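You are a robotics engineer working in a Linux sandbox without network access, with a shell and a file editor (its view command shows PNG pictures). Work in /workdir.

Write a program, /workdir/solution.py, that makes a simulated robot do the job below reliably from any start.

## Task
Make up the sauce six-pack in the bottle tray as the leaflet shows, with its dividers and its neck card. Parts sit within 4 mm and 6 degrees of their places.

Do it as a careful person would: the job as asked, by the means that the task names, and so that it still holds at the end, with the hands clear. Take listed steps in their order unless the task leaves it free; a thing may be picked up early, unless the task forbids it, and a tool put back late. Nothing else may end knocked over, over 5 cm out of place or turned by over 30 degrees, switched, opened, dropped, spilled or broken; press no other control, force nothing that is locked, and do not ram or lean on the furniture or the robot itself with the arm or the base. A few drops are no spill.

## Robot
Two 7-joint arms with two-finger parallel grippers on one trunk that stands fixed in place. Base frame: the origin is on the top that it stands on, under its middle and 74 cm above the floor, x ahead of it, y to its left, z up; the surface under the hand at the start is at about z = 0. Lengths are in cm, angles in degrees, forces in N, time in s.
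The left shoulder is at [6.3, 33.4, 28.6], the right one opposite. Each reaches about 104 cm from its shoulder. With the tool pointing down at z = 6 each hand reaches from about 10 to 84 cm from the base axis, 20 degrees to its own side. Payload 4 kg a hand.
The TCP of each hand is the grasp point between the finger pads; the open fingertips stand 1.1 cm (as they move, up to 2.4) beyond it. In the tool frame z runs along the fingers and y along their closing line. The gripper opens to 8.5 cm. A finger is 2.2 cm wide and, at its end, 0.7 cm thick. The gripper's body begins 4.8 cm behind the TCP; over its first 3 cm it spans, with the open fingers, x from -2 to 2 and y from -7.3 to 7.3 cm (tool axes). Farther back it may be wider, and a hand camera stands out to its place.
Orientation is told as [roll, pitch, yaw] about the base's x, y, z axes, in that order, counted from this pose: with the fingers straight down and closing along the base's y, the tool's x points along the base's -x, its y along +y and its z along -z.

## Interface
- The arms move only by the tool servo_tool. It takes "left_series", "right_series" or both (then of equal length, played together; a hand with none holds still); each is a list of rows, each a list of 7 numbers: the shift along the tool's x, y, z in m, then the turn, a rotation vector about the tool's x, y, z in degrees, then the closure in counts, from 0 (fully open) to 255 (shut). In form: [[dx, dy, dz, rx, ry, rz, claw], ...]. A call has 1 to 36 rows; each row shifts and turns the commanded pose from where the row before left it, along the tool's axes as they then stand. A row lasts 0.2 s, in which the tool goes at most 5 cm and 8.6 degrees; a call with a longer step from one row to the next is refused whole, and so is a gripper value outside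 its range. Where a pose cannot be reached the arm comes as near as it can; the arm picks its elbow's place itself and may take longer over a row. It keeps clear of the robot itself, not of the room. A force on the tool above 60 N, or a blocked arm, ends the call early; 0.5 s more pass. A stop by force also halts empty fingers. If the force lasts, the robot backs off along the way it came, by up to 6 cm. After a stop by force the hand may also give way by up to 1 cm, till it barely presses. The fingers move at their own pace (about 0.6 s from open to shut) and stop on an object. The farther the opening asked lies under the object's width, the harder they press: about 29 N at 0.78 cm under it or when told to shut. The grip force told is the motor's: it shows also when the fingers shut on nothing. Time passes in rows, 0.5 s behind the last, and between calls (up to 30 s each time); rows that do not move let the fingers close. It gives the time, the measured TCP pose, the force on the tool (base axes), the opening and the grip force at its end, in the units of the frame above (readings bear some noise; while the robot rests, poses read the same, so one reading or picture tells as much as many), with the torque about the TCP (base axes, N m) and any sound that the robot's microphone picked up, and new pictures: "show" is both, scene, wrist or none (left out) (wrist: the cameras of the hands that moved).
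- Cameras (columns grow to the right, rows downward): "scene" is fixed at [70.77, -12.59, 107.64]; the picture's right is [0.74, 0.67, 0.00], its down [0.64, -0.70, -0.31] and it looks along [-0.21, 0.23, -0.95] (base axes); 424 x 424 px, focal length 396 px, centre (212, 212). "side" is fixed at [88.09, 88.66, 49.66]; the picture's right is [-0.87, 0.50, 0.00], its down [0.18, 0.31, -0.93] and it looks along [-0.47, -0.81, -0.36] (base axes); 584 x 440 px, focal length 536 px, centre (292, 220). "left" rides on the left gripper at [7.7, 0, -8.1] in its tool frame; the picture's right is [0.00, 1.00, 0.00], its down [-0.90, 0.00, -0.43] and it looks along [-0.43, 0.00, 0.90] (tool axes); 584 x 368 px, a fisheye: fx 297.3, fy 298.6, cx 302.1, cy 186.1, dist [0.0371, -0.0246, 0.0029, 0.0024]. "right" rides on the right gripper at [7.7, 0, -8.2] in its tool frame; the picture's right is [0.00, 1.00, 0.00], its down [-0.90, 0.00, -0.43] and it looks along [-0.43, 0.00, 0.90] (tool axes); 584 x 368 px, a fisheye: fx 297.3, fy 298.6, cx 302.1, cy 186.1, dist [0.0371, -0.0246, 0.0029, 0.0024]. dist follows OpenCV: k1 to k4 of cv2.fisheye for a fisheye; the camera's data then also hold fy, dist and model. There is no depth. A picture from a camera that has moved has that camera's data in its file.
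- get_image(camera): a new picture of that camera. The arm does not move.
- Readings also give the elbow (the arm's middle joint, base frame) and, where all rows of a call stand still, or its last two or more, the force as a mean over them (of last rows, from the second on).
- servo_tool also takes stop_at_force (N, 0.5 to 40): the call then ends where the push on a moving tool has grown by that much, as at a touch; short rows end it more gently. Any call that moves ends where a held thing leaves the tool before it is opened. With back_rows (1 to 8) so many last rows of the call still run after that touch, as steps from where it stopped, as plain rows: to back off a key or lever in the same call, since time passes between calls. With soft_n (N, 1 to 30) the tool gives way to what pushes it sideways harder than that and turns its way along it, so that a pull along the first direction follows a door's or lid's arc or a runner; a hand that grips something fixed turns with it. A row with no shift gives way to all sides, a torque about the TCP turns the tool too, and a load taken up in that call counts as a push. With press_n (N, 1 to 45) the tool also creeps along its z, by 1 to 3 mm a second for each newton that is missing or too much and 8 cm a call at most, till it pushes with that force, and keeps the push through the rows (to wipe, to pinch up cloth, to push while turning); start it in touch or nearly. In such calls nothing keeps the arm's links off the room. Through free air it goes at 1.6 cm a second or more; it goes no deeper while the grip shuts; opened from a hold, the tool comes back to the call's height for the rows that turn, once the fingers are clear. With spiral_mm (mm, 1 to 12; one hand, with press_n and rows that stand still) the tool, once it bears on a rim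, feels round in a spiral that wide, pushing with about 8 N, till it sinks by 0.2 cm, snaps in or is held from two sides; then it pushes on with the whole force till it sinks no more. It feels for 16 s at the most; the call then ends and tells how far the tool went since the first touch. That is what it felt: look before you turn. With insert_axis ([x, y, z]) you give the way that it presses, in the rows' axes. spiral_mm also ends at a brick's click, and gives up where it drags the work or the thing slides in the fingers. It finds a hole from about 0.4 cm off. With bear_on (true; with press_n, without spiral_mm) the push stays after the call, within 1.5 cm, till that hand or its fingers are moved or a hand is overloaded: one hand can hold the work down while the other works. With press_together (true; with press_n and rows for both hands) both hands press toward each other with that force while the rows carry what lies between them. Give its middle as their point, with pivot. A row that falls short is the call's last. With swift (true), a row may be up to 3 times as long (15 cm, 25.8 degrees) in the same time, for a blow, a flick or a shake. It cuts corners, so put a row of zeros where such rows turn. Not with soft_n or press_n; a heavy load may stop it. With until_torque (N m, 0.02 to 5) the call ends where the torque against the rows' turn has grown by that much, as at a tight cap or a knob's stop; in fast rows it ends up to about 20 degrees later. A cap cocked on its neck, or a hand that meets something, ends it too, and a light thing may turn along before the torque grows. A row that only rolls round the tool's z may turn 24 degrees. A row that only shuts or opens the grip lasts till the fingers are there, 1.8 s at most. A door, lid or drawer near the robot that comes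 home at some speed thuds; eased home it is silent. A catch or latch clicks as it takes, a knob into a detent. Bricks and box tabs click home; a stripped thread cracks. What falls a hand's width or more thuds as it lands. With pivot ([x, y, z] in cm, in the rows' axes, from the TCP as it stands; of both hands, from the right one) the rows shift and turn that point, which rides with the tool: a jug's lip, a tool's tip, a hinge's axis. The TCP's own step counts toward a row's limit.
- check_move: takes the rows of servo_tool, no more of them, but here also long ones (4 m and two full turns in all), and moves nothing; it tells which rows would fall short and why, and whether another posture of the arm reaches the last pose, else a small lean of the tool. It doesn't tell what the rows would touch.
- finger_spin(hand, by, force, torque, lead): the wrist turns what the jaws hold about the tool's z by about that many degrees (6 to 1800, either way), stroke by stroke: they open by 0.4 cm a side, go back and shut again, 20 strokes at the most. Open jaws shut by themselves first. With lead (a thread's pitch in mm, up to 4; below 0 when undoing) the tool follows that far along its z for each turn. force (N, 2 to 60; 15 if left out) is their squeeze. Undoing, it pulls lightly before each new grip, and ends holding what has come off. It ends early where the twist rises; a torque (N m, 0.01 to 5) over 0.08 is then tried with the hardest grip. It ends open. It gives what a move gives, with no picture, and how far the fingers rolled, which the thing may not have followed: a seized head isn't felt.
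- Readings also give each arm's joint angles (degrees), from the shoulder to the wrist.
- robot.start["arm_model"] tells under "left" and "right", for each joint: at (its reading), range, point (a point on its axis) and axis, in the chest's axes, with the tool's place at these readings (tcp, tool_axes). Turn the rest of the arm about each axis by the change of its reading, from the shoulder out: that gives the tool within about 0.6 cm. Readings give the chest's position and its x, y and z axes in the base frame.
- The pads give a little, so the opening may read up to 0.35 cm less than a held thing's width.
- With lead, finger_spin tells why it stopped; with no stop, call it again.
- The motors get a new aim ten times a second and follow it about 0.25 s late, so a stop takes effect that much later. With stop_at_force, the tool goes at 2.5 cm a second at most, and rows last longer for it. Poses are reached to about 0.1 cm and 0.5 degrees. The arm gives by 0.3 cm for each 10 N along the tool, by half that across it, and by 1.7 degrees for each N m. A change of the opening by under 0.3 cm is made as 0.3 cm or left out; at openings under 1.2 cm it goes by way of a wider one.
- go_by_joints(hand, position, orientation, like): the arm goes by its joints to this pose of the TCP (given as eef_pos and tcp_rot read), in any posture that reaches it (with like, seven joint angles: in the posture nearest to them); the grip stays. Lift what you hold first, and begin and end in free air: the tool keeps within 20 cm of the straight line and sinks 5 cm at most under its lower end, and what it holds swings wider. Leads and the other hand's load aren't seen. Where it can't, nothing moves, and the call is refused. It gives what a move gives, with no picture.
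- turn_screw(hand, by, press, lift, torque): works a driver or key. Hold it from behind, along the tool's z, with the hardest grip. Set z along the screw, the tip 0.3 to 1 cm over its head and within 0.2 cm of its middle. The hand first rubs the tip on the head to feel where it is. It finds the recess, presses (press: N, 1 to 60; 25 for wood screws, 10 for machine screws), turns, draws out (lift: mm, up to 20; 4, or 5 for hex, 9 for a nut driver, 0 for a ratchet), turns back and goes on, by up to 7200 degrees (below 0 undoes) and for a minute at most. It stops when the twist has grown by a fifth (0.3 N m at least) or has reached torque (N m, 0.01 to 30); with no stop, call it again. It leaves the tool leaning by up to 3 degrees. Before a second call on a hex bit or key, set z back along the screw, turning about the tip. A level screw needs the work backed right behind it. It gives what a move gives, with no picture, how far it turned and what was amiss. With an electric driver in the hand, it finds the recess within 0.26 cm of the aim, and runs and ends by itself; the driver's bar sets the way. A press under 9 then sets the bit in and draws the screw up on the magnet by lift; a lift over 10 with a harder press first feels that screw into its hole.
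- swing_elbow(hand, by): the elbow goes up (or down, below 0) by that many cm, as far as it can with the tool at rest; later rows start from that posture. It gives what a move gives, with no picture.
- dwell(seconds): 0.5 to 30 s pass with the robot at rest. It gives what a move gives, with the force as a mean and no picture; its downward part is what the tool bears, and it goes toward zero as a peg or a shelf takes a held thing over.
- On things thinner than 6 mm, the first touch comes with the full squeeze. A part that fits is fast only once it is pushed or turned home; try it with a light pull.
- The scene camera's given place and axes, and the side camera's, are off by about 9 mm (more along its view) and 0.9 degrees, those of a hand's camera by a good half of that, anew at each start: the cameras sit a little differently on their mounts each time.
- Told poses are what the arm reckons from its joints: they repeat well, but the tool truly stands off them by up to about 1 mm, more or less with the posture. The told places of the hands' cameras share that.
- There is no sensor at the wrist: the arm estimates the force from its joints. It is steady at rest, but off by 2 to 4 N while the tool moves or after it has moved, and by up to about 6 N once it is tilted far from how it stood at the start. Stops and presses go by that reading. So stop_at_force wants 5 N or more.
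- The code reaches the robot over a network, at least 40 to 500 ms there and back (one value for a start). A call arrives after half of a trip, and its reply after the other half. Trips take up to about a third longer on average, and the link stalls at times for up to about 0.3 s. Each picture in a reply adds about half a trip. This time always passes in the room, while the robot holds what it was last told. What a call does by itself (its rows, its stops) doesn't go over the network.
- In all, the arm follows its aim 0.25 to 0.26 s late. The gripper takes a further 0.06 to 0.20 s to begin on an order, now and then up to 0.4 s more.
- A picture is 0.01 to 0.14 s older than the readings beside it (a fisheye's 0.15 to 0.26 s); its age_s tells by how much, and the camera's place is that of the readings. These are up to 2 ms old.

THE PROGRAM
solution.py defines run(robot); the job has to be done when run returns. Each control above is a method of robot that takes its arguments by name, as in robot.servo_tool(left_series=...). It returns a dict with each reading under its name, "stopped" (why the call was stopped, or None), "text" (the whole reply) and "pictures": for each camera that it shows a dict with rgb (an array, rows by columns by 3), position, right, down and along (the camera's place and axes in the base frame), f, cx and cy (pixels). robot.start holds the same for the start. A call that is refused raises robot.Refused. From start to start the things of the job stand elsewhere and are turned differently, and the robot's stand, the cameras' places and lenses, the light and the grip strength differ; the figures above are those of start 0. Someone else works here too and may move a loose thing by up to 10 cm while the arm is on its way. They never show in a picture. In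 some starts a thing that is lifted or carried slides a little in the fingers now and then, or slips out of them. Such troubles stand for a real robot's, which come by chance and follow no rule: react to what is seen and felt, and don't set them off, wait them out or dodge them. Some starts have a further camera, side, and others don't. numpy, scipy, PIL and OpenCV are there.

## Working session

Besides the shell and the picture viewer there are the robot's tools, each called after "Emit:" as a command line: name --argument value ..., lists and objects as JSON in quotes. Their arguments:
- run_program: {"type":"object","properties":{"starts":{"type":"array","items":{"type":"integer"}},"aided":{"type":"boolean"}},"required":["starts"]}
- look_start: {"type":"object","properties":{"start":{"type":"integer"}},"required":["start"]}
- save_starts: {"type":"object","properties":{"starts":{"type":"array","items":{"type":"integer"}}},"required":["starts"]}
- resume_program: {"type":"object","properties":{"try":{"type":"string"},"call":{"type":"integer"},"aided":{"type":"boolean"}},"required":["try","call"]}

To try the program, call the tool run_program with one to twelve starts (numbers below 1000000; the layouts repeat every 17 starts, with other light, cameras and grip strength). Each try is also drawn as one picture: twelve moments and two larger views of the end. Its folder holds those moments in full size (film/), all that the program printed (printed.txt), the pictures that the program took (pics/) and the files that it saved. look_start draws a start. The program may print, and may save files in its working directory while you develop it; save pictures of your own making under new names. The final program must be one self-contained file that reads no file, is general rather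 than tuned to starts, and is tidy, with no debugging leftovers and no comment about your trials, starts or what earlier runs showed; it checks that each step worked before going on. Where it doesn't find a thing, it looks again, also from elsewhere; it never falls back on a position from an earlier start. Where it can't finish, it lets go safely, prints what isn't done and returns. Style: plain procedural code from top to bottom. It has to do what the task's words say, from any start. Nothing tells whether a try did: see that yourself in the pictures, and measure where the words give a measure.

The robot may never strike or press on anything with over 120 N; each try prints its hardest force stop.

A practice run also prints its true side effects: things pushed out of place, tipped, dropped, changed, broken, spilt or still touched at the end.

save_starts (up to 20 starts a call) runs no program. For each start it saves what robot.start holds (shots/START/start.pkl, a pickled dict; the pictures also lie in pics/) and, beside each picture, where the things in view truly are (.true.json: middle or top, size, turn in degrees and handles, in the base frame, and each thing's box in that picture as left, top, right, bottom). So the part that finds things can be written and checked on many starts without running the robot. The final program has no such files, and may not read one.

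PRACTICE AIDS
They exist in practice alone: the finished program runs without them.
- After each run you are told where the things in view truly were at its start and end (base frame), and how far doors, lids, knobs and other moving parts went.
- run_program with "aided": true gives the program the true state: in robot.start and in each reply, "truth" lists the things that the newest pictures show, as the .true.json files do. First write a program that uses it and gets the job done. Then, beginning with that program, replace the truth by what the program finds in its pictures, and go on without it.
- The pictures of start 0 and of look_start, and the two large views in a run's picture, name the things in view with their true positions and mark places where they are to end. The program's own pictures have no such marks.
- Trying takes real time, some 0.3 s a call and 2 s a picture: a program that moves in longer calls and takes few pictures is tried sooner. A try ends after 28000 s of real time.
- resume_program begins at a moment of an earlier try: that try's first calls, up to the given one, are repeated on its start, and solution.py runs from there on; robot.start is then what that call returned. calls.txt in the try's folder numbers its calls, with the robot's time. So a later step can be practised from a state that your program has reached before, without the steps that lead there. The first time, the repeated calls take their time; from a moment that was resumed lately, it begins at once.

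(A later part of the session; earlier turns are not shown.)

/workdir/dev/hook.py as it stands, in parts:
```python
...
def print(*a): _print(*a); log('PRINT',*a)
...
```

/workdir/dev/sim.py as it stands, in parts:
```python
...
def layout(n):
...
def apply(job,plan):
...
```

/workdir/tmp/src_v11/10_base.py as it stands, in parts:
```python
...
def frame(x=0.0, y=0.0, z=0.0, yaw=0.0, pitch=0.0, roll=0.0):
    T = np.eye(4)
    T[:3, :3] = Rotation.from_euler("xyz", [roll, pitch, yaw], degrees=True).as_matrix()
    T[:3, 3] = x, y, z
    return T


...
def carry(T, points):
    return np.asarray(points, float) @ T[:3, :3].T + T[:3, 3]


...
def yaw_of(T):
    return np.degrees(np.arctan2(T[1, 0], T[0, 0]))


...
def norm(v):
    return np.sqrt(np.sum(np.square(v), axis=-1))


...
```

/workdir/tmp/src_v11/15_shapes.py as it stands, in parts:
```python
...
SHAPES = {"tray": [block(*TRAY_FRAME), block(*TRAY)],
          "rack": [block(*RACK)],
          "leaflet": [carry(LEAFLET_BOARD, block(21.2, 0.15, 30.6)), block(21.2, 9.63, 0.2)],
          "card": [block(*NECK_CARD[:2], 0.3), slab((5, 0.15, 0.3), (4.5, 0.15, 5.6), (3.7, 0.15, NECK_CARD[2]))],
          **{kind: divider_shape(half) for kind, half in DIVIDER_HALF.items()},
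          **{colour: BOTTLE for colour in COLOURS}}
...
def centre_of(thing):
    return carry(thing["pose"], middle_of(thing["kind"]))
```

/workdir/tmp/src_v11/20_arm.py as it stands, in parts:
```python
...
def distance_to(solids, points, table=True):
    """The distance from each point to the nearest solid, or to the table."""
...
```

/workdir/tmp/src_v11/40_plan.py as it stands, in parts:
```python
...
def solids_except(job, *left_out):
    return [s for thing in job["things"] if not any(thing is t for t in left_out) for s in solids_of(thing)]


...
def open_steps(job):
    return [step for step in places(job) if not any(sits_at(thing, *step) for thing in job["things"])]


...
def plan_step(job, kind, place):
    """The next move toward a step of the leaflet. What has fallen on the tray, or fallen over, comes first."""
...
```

Emit:
run_program --starts '[800,801,802,803,804,805,806,807,808,809,810,811]'

```text
start 800: the program ran to its end; ended at 436 s after 237 calls; force stops 0; side effects: none; picture: runs/033_start800/film.png
truly, at the start (base frame, cm): long divider middle [21.9, -0.7, 3.5], turned 45.0 degrees; short divider middle [27.6, -6.4, 3.5], turned 45.0 degrees; short divider middle [24.7, -3.5, 3.5], turned 45.0 degrees; red sauce bottle middle [63.6, 48.1, 6.5], turned -82.0 degrees; red sauce bottle middle [52.7, 1.5, 6.5], turned -107.0 degrees; green sauce bottle middle [53.1, 29.5, 6.5], turned 155.0 degrees; green sauce bottle middle [62.0, 18.8, 6.5], turned -171.0 degrees; yellow sauce bottle middle [69.4, 9.1, 6.5], turned -23.0 degrees; yellow sauce bottle middle [71.3, 21.3, 6.5], turned -3.0 degrees; neck card middle [34.5, -15.8, 3.2], turned 132.0 degrees; six-pack leaflet middle [23.0, 24.2, 13.3], turned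 41.0 degrees; bottle tray middle [46.0, 10.6, 2.6], turned 45.0 degrees
truly, at the end (base frame, cm): long divider middle [45.9, 10.6, 3.2], turned 45.0 degrees; short divider middle [47.7, 12.6, 3.2], turned -45.0 degrees; short divider middle [44.0, 8.7, 3.2], turned -45.0 degrees; red sauce bottle middle [44.2, 5.0, 6.7], turned -126.0 degrees; red sauce bottle middle [47.9, 16.3, 6.7], turned -127.0 degrees; green sauce bottle middle [44.1, 12.5, 6.7], turned 133.0 degrees; green sauce bottle middle [47.8, 8.8, 6.7], turned 176.0 degrees; yellow sauce bottle middle [51.6, 12.5, 6.7], turned -6.0 degrees; yellow sauce bottle middle [40.4, 8.8, 6.7], turned -21.0 degrees; neck card middle [46.0, 10.7, 12.4], turned -135.0 degrees
The six-pack is made up.
t 435.8 calls 237 cpu 39 MB 255

start 801: the program ran to its end; ended at 591 s after 324 calls; force stops 0; side effects: none; picture: runs/033_start801/film.png
truly, at the start (base frame, cm): long divider middle [29.0, 50.0, 3.5], turned -90.0 degrees; short divider middle [21.0, 50.0, 3.5], turned -90.0 degrees; short divider middle [25.0, 50.0, 3.5], turned -90.0 degrees; red sauce bottle middle [10.3, 20.7, 6.5], turned -161.0 degrees; red sauce bottle middle [11.2, 13.1, 6.5], turned -94.0 degrees; green sauce bottle middle [4.2, -16.7, 6.5], turned -152.0 degrees; green sauce bottle middle [25.0, -6.8, 6.5], turned 123.0 degrees; yellow sauce bottle middle [35.9, 27.1, 6.5], turned 62.0 degrees; yellow sauce bottle middle [29.4, 9.4, 6.5], turned 43.0 degrees; neck card middle [6.9, 48.5, 3.2], turned -99.0 degrees; six-pack leaflet middle [51.2, 20.9, 13.3], turned -92.0 degrees; bottle tray middle [20.0, 25.0, 2.6], turned -90.0 degrees
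truly, at the end (base frame, cm): long divider middle [19.8, 24.8, 3.2], turned 90.0 degrees; short divider middle [19.9, 27.5, 3.2], turned -180.0 degrees; short divider middle [19.8, 22.2, 3.2], turned -180.0 degrees; red sauce bottle middle [17.3, 30.2, 6.7], turned 173.0 degrees; red sauce bottle middle [22.6, 19.6, 6.7], turned -97.0 degrees; green sauce bottle middle [22.5, 25.0, 6.7], turned 6.0 degrees; green sauce bottle middle [17.2, 24.8, 6.7], turned -148.0 degrees; yellow sauce bottle middle [22.6, 30.2, 6.7], turned 63.0 degrees; yellow sauce bottle middle [17.3, 19.5, 6.7], turned 71.0 degrees; neck card middle [19.9, 24.9, 12.5], turned 90.0 degrees
Trouble: the neck card is not in the hand.
The six-pack is made up.
t 591.1 calls 324 cpu 40 MB 255

start 802: the program ran to its end; ended at 587 s after 295 calls; force stops 0; side effects: none; picture: runs/033_start802/film.png
truly, at the start (base frame, cm): long divider middle [31.0, -20.0, 3.5], turned 90.0 degrees; short divider middle [39.0, -20.0, 3.5], turned 90.0 degrees; short divider middle [35.0, -20.0, 3.5], turned 90.0 degrees; red sauce bottle middle [44.1, 36.5, 6.5], turned -125.0 degrees; red sauce bottle middle [20.1, 29.4, 6.5], turned 93.0 degrees; green sauce bottle middle [50.7, 46.9, 6.5], turned -145.0 degrees; green sauce bottle middle [50.1, 11.7, 6.5], turned -155.0 degrees; yellow sauce bottle middle [34.9, 45.9, 6.5], turned -117.0 degrees; yellow sauce bottle middle [35.8, 20.9, 6.5], turned 126.0 degrees; neck card middle [49.9, -14.0, 3.2], turned -47.0 degrees; bottle tray middle [40.0, 5.0, 2.6], turned 90.0 degrees; six-pack leaflet middle [17.1, -2.6, 13.3], turned 94.0 degrees
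truly, at the end (base frame, cm): long divider middle [39.9, 5.0, 3.2], turned 90.0 degrees; short divider middle [39.8, 2.4, 3.2], turned 180.0 degrees; short divider middle [39.9, 7.6, 3.2], turned 180.0 degrees; red sauce bottle middle [37.4, 10.3, 6.7], turned -151.0 degrees; red sauce bottle middle [42.7, -0.3, 6.7], turned 58.0 degrees; green sauce bottle middle [42.6, 4.9, 6.7], turned 123.0 degrees; green sauce bottle middle [37.4, 5.0, 6.7], turned -162.0 degrees; yellow sauce bottle middle [42.8, 10.3, 6.7], turned -143.0 degrees; yellow sauce bottle middle [37.2, -0.5, 6.7], turned 123.0 degrees; neck card middle [40.0, 4.9, 12.6], turned -91.0 degrees
The six-pack is made up.
t 586.9 calls 295 cpu 40 MB 255

start 803: the program ran to its end; ended at 605 s after 298 calls; force stops 0; side effects: none; picture: runs/033_start803/film.png
truly, at the start (base frame, cm): long divider middle [14.8, -7.8, 3.5], turned 45.0 degrees; short divider middle [20.5, -13.4, 3.5], turned 45.0 degrees; short divider middle [17.7, -10.6, 3.5], turned 45.0 degrees; red sauce bottle middle [51.5, 8.6, 6.5], turned 81.0 degrees; red sauce bottle middle [57.2, 34.9, 6.5], turned 108.0 degrees; green sauce bottle middle [58.3, 13.4, 6.5], turned -37.0 degrees; green sauce bottle middle [52.7, 45.5, 6.5], turned -90.0 degrees; yellow sauce bottle middle [49.5, -9.9, 6.5], turned -36.0 degrees; yellow sauce bottle middle [76.1, 15.0, 6.5], turned -109.0 degrees; neck card middle [29.4, -20.0, 3.2], turned 145.0 degrees; six-pack leaflet middle [24.0, 24.8, 13.3], turned 45.0 degrees; bottle tray middle [38.9, 3.5, 2.6], turned 45.0 degrees
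truly, at the end (base frame, cm): long divider middle [38.8, 3.6, 3.2], turned 45.0 degrees; short divider middle [40.7, 5.5, 3.2], turned -45.0 degrees; short divider middle [36.9, 1.8, 3.2], turned -45.0 degrees; red sauce bottle middle [40.9, 9.1, 6.7], turned 71.0 degrees; red sauce bottle middle [37.0, -2.1, 6.7], turned 95.0 degrees; green sauce bottle middle [37.1, 5.4, 6.7], turned 8.0 degrees; green sauce bottle middle [40.8, 1.7, 6.7], turned 164.0 degrees; yellow sauce bottle middle [33.3, 1.7, 6.7], turned -48.0 degrees; yellow sauce bottle middle [44.6, 5.5, 6.7], turned 174.0 degrees; neck card middle [38.9, 3.6, 12.5], turned -135.0 degrees
Trouble: the neck card is not in the hand.
The six-pack is made up.
t 605.0 calls 298 cpu 44 MB 253

start 804: the program ran to its end; ended at 653 s after 316 calls; force stops 0; side effects: none; picture: runs/033_start804/film.png
truly, at the start (base frame, cm): long divider middle [29.0, 50.0, 3.5], turned -90.0 degrees; short divider middle [21.0, 50.0, 3.5], turned -90.0 degrees; short divider middle [25.0, 50.0, 3.5], turned -90.0 degrees; red sauce bottle middle [41.0, -4.1, 6.5], turned -131.0 degrees; red sauce bottle middle [25.2, -16.4, 6.5], turned -119.0 degrees; green sauce bottle middle [10.7, 11.4, 6.5], turned 173.0 degrees; green sauce bottle middle [7.9, 21.9, 6.5], turned -137.0 degrees; yellow sauce bottle middle [25.2, -8.0, 6.5], turned -39.0 degrees; yellow sauce bottle middle [27.7, 3.9, 6.5], turned -168.0 degrees; neck card middle [6.0, 46.9, 3.2], turned -13.0 degrees; six-pack leaflet middle [47.2, 37.0, 13.3], turned -76.0 degrees; bottle tray middle [20.0, 25.0, 2.6], turned -90.0 degrees
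truly, at the end (base frame, cm): long divider middle [19.9, 24.9, 3.2], turned 90.0 degrees; short divider middle [20.0, 27.6, 3.2], turned -180.0 degrees; short divider middle [20.0, 22.2, 3.2], turned -180.0 degrees; red sauce bottle middle [17.3, 30.3, 6.7], turned -132.0 degrees; red sauce bottle middle [22.6, 19.7, 6.7], turned -118.0 degrees; green sauce bottle middle [17.3, 25.0, 6.7], turned 169.0 degrees; green sauce bottle middle [22.7, 25.1, 6.7], turned -108.0 degrees; yellow sauce bottle middle [22.7, 30.4, 6.7], turned -74.0 degrees; yellow sauce bottle middle [17.3, 19.7, 6.7], turned -168.0 degrees; neck card middle [20.0, 25.1, 12.5], turned 90.0 degrees
Trouble: the short divider is not in the hand.
Trouble: the yellow bottle is not in the hand.
The six-pack is made up.
t 653.0 calls 316 cpu 61 MB 255

start 805: the program ran to its end; ended at 525 s after 268 calls; force stops 0; side effects: none; picture: runs/033_start805/film.png
truly, at the start (base frame, cm): long divider middle [55.9, 43.1, 3.5], turned -135.0 degrees; short divider middle [50.2, 48.8, 3.5], turned -135.0 degrees; short divider middle [53.0, 46.0, 3.5], turned -135.0 degrees; red sauce bottle middle [23.3, -1.5, 6.5], turned -144.0 degrees; red sauce bottle middle [1.5, 17.0, 6.5], turned 5.0 degrees; green sauce bottle middle [9.9, 8.7, 6.5], turned -35.0 degrees; green sauce bottle middle [22.2, 17.3, 6.5], turned 41.0 degrees; yellow sauce bottle middle [36.9, 20.5, 6.5], turned 95.0 degrees; yellow sauce bottle middle [15.2, 1.1, 6.5], turned 6.0 degrees; neck card middle [27.9, 50.3, 3.2], turned -178.0 degrees; six-pack leaflet middle [50.0, 8.4, 13.3], turned -131.0 degrees; bottle tray middle [31.8, 31.8, 2.6], turned -135.0 degrees
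truly, at the end (base frame, cm): long divider middle [31.8, 31.7, 3.2], turned -135.0 degrees; short divider middle [29.9, 29.8, 3.2], turned 135.0 degrees; short divider middle [33.7, 33.6, 3.2], turned 135.0 degrees; red sauce bottle middle [33.7, 37.4, 6.7], turned -42.0 degrees; red sauce bottle middle [30.0, 26.2, 6.7], turned 23.0 degrees; green sauce bottle middle [29.8, 33.6, 6.7], turned 68.0 degrees; green sauce bottle middle [33.7, 30.1, 6.7], turned 58.0 degrees; yellow sauce bottle middle [26.0, 30.0, 6.7], turned 112.0 degrees; yellow sauce bottle middle [37.5, 33.6, 6.7], turned 52.0 degrees; neck card middle [31.8, 31.8, 12.6], turned -135.0 degrees
The six-pack is made up.
t 524.8 calls 268 cpu 44 MB 255

start 806: the program ran to its end; ended at 568 s after 259 calls; force stops 0; side effects: none; picture: runs/033_start806/film.png
truly, at the start (base frame, cm): long divider middle [29.0, 50.0, 3.5], turned -90.0 degrees; short divider middle [21.0, 50.0, 3.5], turned -90.0 degrees; short divider middle [25.0, 50.0, 3.5], turned -90.0 degrees; red sauce bottle middle [5.7, 11.7, 6.5], turned 135.0 degrees; red sauce bottle middle [31.7, 21.6, 6.5], turned 45.0 degrees; green sauce bottle middle [15.4, -18.1, 6.5], turned -172.0 degrees; green sauce bottle middle [6.4, 23.7, 6.5], turned 54.0 degrees; yellow sauce bottle middle [32.7, 6.2, 6.5], turned 60.0 degrees; yellow sauce bottle middle [23.1, 5.8, 6.5], turned -71.0 degrees; neck card middle [5.9, 54.8, 3.2], turned 84.0 degrees; six-pack leaflet middle [47.7, 34.9, 13.3], turned -90.0 degrees; bottle tray middle [20.0, 25.0, 2.6], turned -90.0 degrees
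truly, at the end (base frame, cm): long divider middle [20.0, 25.0, 3.2], turned 90.0 degrees; short divider middle [20.0, 27.7, 3.2], turned -180.0 degrees; short divider middle [20.1, 22.4, 3.2], turned -180.0 degrees; red sauce bottle middle [22.7, 19.7, 6.7], turned 108.0 degrees; red sauce bottle middle [17.3, 30.3, 6.7], turned 40.0 degrees; green sauce bottle middle [17.4, 25.0, 6.7], turned 159.0 degrees; green sauce bottle middle [22.6, 25.0, 6.7], turned 114.0 degrees; yellow sauce bottle middle [17.4, 19.7, 6.7], turned 83.0 degrees; yellow sauce bottle middle [22.7, 30.3, 6.7], turned -43.0 degrees; neck card middle [20.0, 25.0, 12.4], turned -90.0 degrees
The six-pack is made up.
t 567.5 calls 259 cpu 35 MB 257

start 807: the program ran to its end; ended at 666 s after 302 calls; force stops 0; side effects: none; picture: runs/033_start807/film.png
truly, at the start (base frame, cm): long divider middle [31.0, -40.0, 3.5], turned 90.0 degrees; short divider middle [39.0, -40.0, 3.5], turned 90.0 degrees; short divider middle [35.0, -40.0, 3.5], turned 90.0 degrees; red sauce bottle middle [56.3, -18.7, 6.5], turned 3.0 degrees; red sauce bottle middle [45.5, 13.7, 6.5], turned 108.0 degrees; green sauce bottle middle [26.6, 24.0, 6.5], turned 4.0 degrees; green sauce bottle middle [36.4, 9.6, 6.5], turned -162.0 degrees; yellow sauce bottle middle [50.9, -3.3, 6.5], turned -47.0 degrees; yellow sauce bottle middle [48.4, 30.6, 6.5], turned -54.0 degrees; neck card middle [49.2, -47.6, 3.2], turned -107.0 degrees; six-pack leaflet middle [20.1, -3.8, 13.3], turned 91.0 degrees; bottle tray middle [40.0, -15.0, 2.6], turned 90.0 degrees
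truly, at the end (base frame, cm): long divider middle [40.1, -14.9, 3.2], turned 90.0 degrees; short divider middle [40.1, -17.5, 3.2], turned 180.0 degrees; short divider middle [40.1, -12.2, 3.2], turned 180.0 degrees; red sauce bottle middle [37.4, -9.7, 6.7], turned 2.0 degrees; red sauce bottle middle [42.7, -20.3, 6.7], turned -4.0 degrees; green sauce bottle middle [42.7, -15.0, 6.7], turned 1.0 degrees; green sauce bottle middle [37.4, -15.0, 6.7], turned -163.0 degrees; yellow sauce bottle middle [37.4, -20.4, 6.7], turned -51.0 degrees; yellow sauce bottle middle [42.7, -9.6, 6.7], turned -74.0 degrees; neck card middle [40.1, -15.0, 12.5], turned -90.0 degrees
Trouble: the red bottle is not in the hand.
The six-pack is made up.
t 666.0 calls 302 cpu 57 MB 255

start 808: the program ran to its end; ended at 675 s after 352 calls; force stops 0; side effects: none; picture: runs/033_start808/film.png
truly, at the start (base frame, cm): long divider middle [55.9, 43.1, 3.5], turned -135.0 degrees; short divider middle [50.2, 48.8, 3.5], turned -135.0 degrees; short divider middle [53.0, 46.0, 3.5], turned -135.0 degrees; red sauce bottle middle [3.9, 21.4, 6.5], turned -69.0 degrees; red sauce bottle middle [43.3, 29.2, 6.5], turned -117.0 degrees; green sauce bottle middle [27.5, 18.2, 6.5], turned 56.0 degrees; green sauce bottle middle [17.4, 18.9, 6.5], turned -143.0 degrees; yellow sauce bottle middle [13.4, 0.2, 6.5], turned 88.0 degrees; yellow sauce bottle middle [3.7, 9.3, 6.5], turned 41.0 degrees; neck card middle [22.8, 44.5, 3.2], turned -118.0 degrees; six-pack leaflet middle [49.0, 7.8, 13.3], turned -136.0 degrees; bottle tray middle [31.8, 31.8, 2.6], turned -135.0 degrees
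truly, at the end (base frame, cm): long divider middle [31.8, 31.9, 3.2], turned -135.0 degrees; short divider middle [29.9, 30.1, 3.2], turned 135.0 degrees; short divider middle [33.6, 33.8, 3.2], turned 135.0 degrees; red sauce bottle middle [30.0, 26.3, 6.7], turned -60.0 degrees; red sauce bottle middle [33.9, 37.5, 6.7], turned -97.0 degrees; green sauce bottle middle [30.0, 33.9, 6.7], turned 107.0 degrees; green sauce bottle middle [33.8, 30.0, 6.7], turned -136.0 degrees; yellow sauce bottle middle [26.3, 30.1, 6.7], turned -169.0 degrees; yellow sauce bottle middle [37.6, 33.8, 6.7], turned 91.0 degrees; neck card middle [32.0, 31.9, 12.5], turned -136.0 degrees
Trouble: the long divider is not in the hand.
Trouble: the short divider is not in the hand.
Trouble: the red bottle is not in the hand.
The six-pack is made up.
t 674.9 calls 352 cpu 73 MB 256

start 809: the program ran to its end; ended at 877 s after 415 calls; force stops 0; side effects: none; picture: runs/033_start809/film.png
truly, at the start (base frame, cm): long divider middle [29.0, 50.0, 3.5], turned -90.0 degrees; short divider middle [21.0, 50.0, 3.5], turned -90.0 degrees; short divider middle [25.0, 50.0, 3.5], turned -90.0 degrees; red sauce bottle middle [4.7, 14.9, 6.5], turned 84.0 degrees; red sauce bottle middle [24.3, -9.4, 6.5], turned 41.0 degrees; green sauce bottle middle [8.7, 3.1, 6.5], turned 164.0 degrees; green sauce bottle middle [26.3, 7.2, 6.5], turned 10.0 degrees; yellow sauce bottle middle [33.1, 31.3, 6.5], turned -19.0 degrees; yellow sauce bottle middle [45.0, 0.8, 6.5], turned -14.0 degrees; neck card middle [7.8, 47.2, 3.2], turned 175.0 degrees; six-pack leaflet middle [49.4, 35.9, 13.3], turned -87.0 degrees; bottle tray middle [20.0, 25.0, 2.6], turned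 -90.0 degrees
truly, at the end (base frame, cm): long divider middle [20.1, 24.9, 3.2], turned 91.0 degrees; short divider middle [20.1, 27.6, 3.2], turned -179.0 degrees; short divider middle [20.1, 22.3, 3.2], turned -179.0 degrees; red sauce bottle middle [22.6, 19.6, 6.7], turned -120.0 degrees; red sauce bottle middle [17.3, 30.3, 6.7], turned 43.0 degrees; green sauce bottle middle [22.6, 25.0, 6.7], turned 135.0 degrees; green sauce bottle middle [17.3, 25.0, 6.7], turned 66.0 degrees; yellow sauce bottle middle [22.6, 30.2, 6.7], turned 19.0 degrees; yellow sauce bottle middle [17.4, 19.7, 6.7], turned -10.0 degrees; neck card middle [20.0, 25.0, 12.5], turned 90.0 degrees
Trouble: the short divider is not in the hand.
Trouble: the right arm did not arrive (stopped (right hand): the held thing left the tool; the commanded pose is now the measured one).
Trouble: the right arm did not arrive (stopped (right hand): the held thing left the tool; the commanded pose is now the measured one).
The six-pack is made up.
t 876.8 calls 415 cpu 127 MB 255

start 810: the program ran to its end; ended at 653 s after 337 calls; force stops 0; side effects: none; picture: runs/033_start810/film.png
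truly, at the start (base frame, cm): long divider middle [14.8, 13.4, 3.5], turned 45.0 degrees; short divider middle [20.5, 7.8, 3.5], turned 45.0 degrees; short divider middle [17.7, 10.6, 3.5], turned 45.0 degrees; red sauce bottle middle [51.7, 30.9, 6.5], turned 114.0 degrees; red sauce bottle middle [55.8, 42.4, 6.5], turned -168.0 degrees; green sauce bottle middle [63.6, 57.8, 6.5], turned 117.0 degrees; green sauce bottle middle [44.0, 15.4, 6.5], turned -177.0 degrees; yellow sauce bottle middle [39.3, 44.3, 6.5], turned 11.0 degrees; yellow sauce bottle middle [69.6, 31.2, 6.5], turned 105.0 degrees; neck card middle [37.3, 2.6, 3.2], turned 143.0 degrees; six-pack leaflet middle [26.3, 53.3, 13.3], turned 44.0 degrees; bottle tray middle [38.9, 24.7, 2.6], turned 45.0 degrees
truly, at the end (base frame, cm): long divider middle [38.9, 24.8, 3.2], turned 45.0 degrees; short divider middle [40.8, 26.7, 3.2], turned -45.0 degrees; short divider middle [37.0, 22.8, 3.2], turned -45.0 degrees; red sauce bottle middle [40.8, 30.5, 6.7], turned 130.0 degrees; red sauce bottle middle [37.1, 19.2, 6.7], turned 168.0 degrees; green sauce bottle middle [40.7, 22.9, 6.7], turned 36.0 degrees; green sauce bottle middle [37.0, 26.6, 6.7], turned -167.0 degrees; yellow sauce bottle middle [33.3, 22.9, 6.7], turned -59.0 degrees; yellow sauce bottle middle [44.6, 26.8, 6.7], turned 140.0 degrees; neck card middle [38.9, 24.8, 12.5], turned -135.0 degrees
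Trouble: the green bottle is not in the hand.
Trouble: the yellow bottle is not in the hand.
Trouble: the yellow bottle is not in the hand.
Trouble: the left arm did not arrive (stopped (left hand): the held thing left the tool; the commanded pose is now the measured one).
The six-pack is made up.
t 652.5 calls 337 cpu 58 MB 257

start 811: the program ran to its end; ended at 527 s after 283 calls; force stops 0; side effects: none; picture: runs/033_start811/film.png
truly, at the start (base frame, cm): long divider middle [29.0, 50.0, 3.5], turned -90.0 degrees; short divider middle [21.0, 50.0, 3.5], turned -90.0 degrees; short divider middle [25.0, 50.0, 3.5], turned -90.0 degrees; red sauce bottle middle [21.9, -15.3, 6.5], turned -149.0 degrees; red sauce bottle middle [12.8, 4.2, 6.5], turned 54.0 degrees; green sauce bottle middle [41.8, -14.2, 6.5], turned -142.0 degrees; green sauce bottle middle [7.5, 13.3, 6.5], turned 108.0 degrees; yellow sauce bottle middle [2.6, -20.7, 6.5], turned -178.0 degrees; yellow sauce bottle middle [28.5, -6.2, 6.5], turned 97.0 degrees; neck card middle [9.0, 62.4, 3.2], turned 61.0 degrees; six-pack leaflet middle [51.5, 24.5, 13.3], turned -106.0 degrees; bottle tray middle [20.0, 25.0, 2.6], turned -90.0 degrees
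truly, at the end (base frame, cm): long divider middle [20.0, 24.8, 3.2], turned 90.0 degrees; short divider middle [20.1, 27.5, 3.2], turned 180.0 degrees; short divider middle [20.0, 22.2, 3.2], turned -180.0 degrees; red sauce bottle middle [22.6, 19.7, 6.7], turned -159.0 degrees; red sauce bottle middle [17.4, 30.3, 6.7], turned 23.0 degrees; green sauce bottle middle [22.6, 24.9, 6.7], turned -53.0 degrees; green sauce bottle middle [17.3, 25.0, 6.7], turned 111.0 degrees; yellow sauce bottle middle [22.7, 30.3, 6.7], turned 21.0 degrees; yellow sauce bottle middle [17.3, 19.5, 6.7], turned 92.0 degrees; neck card middle [20.0, 24.9, 12.6], turned -90.0 degrees
The six-pack is made up.
t 527.5 calls 283 cpu 51 MB 256
```

```bash
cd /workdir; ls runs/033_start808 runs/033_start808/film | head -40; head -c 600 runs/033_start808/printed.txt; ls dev
```

```text
runs/033_start808:
calls.txt
film
film.png
log.pkl
log.txt
pics
printed.txt
solution.py
states.pkl

runs/033_start808/film:
00_0s.png
01_35s.png
02_97s.png
03_131s.png
04_197s.png
05_266s.png
06_352s.png
07_439s.png
08_492s.png
09_550s.png
10_636s.png
11_675s.png
Trouble: the long divider is not in the hand.
Trouble: the short divider is not in the hand.
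Trouble: the red bottle is not in the hand.
The six-pack is made up.
t 674.9 calls 352 cpu 73 MB 256
aided.py
base.py
cam.py
e1.py
e2.py
e3.py
e4.py
e5.py
e6.py
e7.py
ed.py
hook.py
inject.py
inject2.py
inject3.py
kin.py
lib.py
mont.py
resume.py
s.sh
sim.py
sum.py
tidy.py
truthjob.py
x1.py
```

View /workdir/runs/033_start808/film.png

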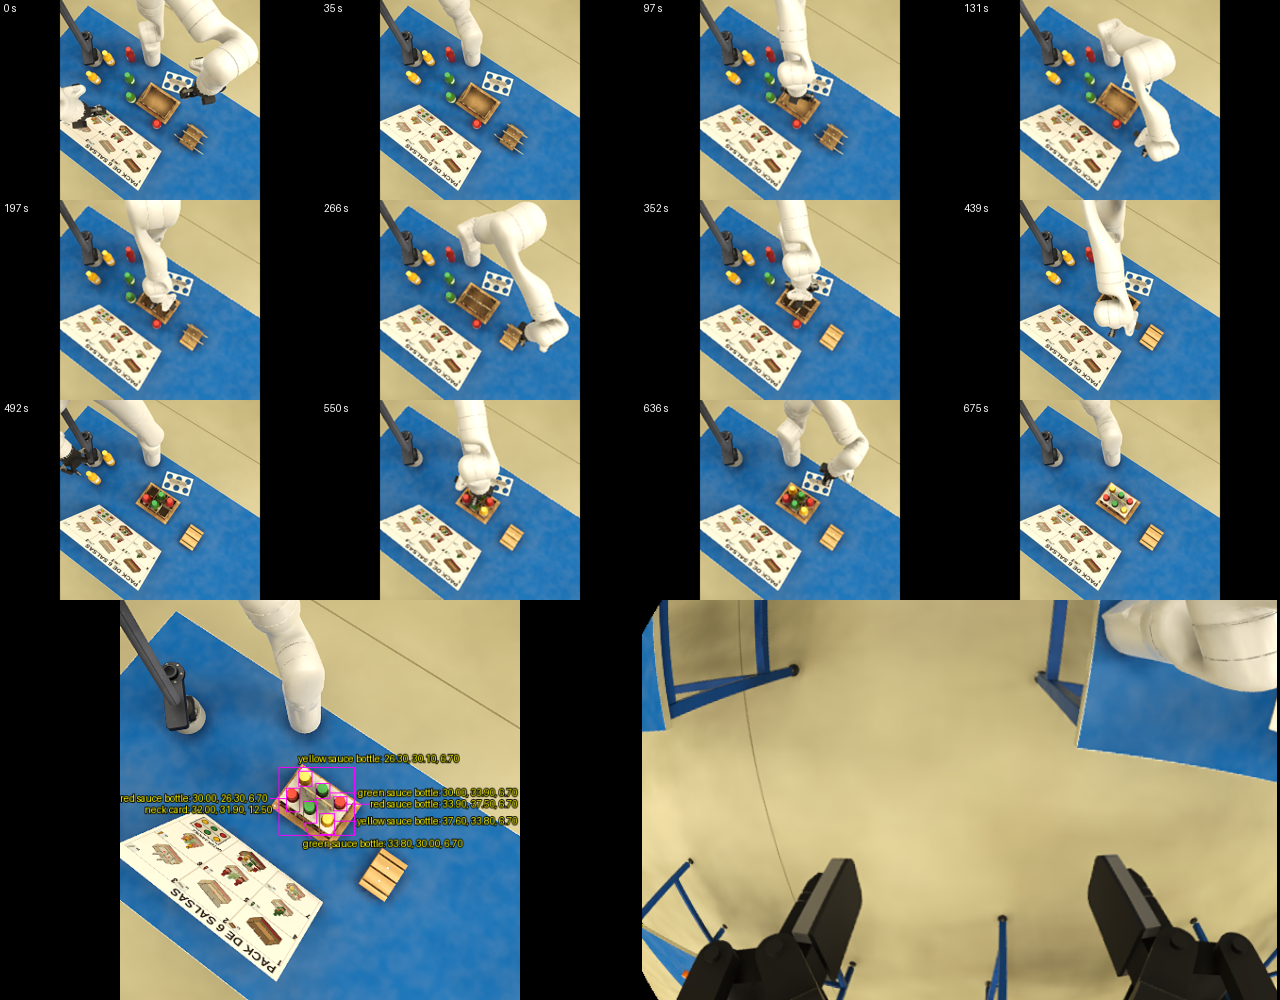

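```bash
cd /workdir && cat > tmp/gen.py <<'E'
exec(open('dev/sim.py').read())
def variant(seed):
    rng=np.random.default_rng(seed);job=layout(seed%17)
    if len(job['things'])<13: return None
    base=[t['pose'] for t in job['things']];c=job['tray']['pose'][:3,3]
    for _ in range(500):
        G=frame(rng.uniform(20,50),rng.uniform(-32,32),0,rng.choice([0,45,-45,90,-90,180])+rng.uniform(-10,10))@frame(*-c)
        for t,T in zip(job['things'],base): t['pose']=G@T
        pts=np.concatenate([carry(t['pose'],np.concatenate(SHAPES[t['kind']])) for t in job['things']])
        fixedpts=np.array([(0,0,3),(0,0,11),(6.3,33.4,3),(6.3,-33.4,3),(6.3,33.4,20),(6.3,-33.4,20)],float)
        mids=np.array([centre_of(t) for t in job['things'] if t['kind']!='leaflet'])
        if distance_to(solids_except(job),fixedpts,table=False).min()>8.5 and norm(mids[:,:2]).max()<78 and mids[:,0].min()>0:
            job['edge']=np.array([(-5,-80,0),(85,-80,0),(85,80,0),(-5,80,0)],float);return job
if __name__=='__main__':
  for seed in eval(sys.argv[1]):
    job=variant(seed)
    if not job: continue
    out=[];t0=time.process_time();ok=False
    try:
        for _ in range(22):
            ok=not open_steps(job)
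            if ok: break
            out.append(apply(job,plan_step(job,*open_steps(job)[0])).split('(')[0])
    except Trouble as e: out.append(str(e))
    print('OK ' if ok else 'BAD',seed,job['tray']['pose'][:2,3].round(0),round(yaw_of(job['tray']['pose'])),' '.join(out),f'{time.process_time()-t0:.0f}s',flush=True)
E
(OMP_NUM_THREADS=1 timeout 560 python tmp/gen.py 'range(0,100,2)' > tmp/g_a.txt & OMP_NUM_THREADS=1 timeout 560 python tmp/gen.py 'range(1,100,2)' > tmp/g_b.txt; wait); cat tmp/g_a.txt tmp/g_b.txt | cut -c1-3 | sort | uniq -c; grep -h BAD tmp/g_a.txt tmp/g_b.txt | cut -c1-170
```

```text
     82 OK 
```

```bash
cd /workdir && cat build.sh && cat dev/ed.py && wc -l src/*
```

```text
#!/bin/bash
# ./build.sh [dev files...]
cd /workdir && cat src/*.py "$@" > solution.py && python -c "import ast;ast.parse(open('solution.py').read())" && wc -l solution.py
def edit(p,*pairs):
    p='/workdir/'+p;s=open(p).read()
    for a,b in pairs:
        assert s.count(a)==1,(p,s.count(a),a)
        s=s.replace(a,b)
    open(p,'w').write(s)
def between(p,a,b,new):
    p='/workdir/'+p;s=open(p).read();i=s.index(a);j=s.index(b,i)
    open(p,'w').write(s[:i]+new+s[j:])
  115 src/10_base.py
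   54 src/15_shapes.py
  389 src/20_arm.py
  416 src/30_vision.py
  526 src/40_plan.py
  310 src/45_find.py
  318 src/50_job.py
 2128 total
```

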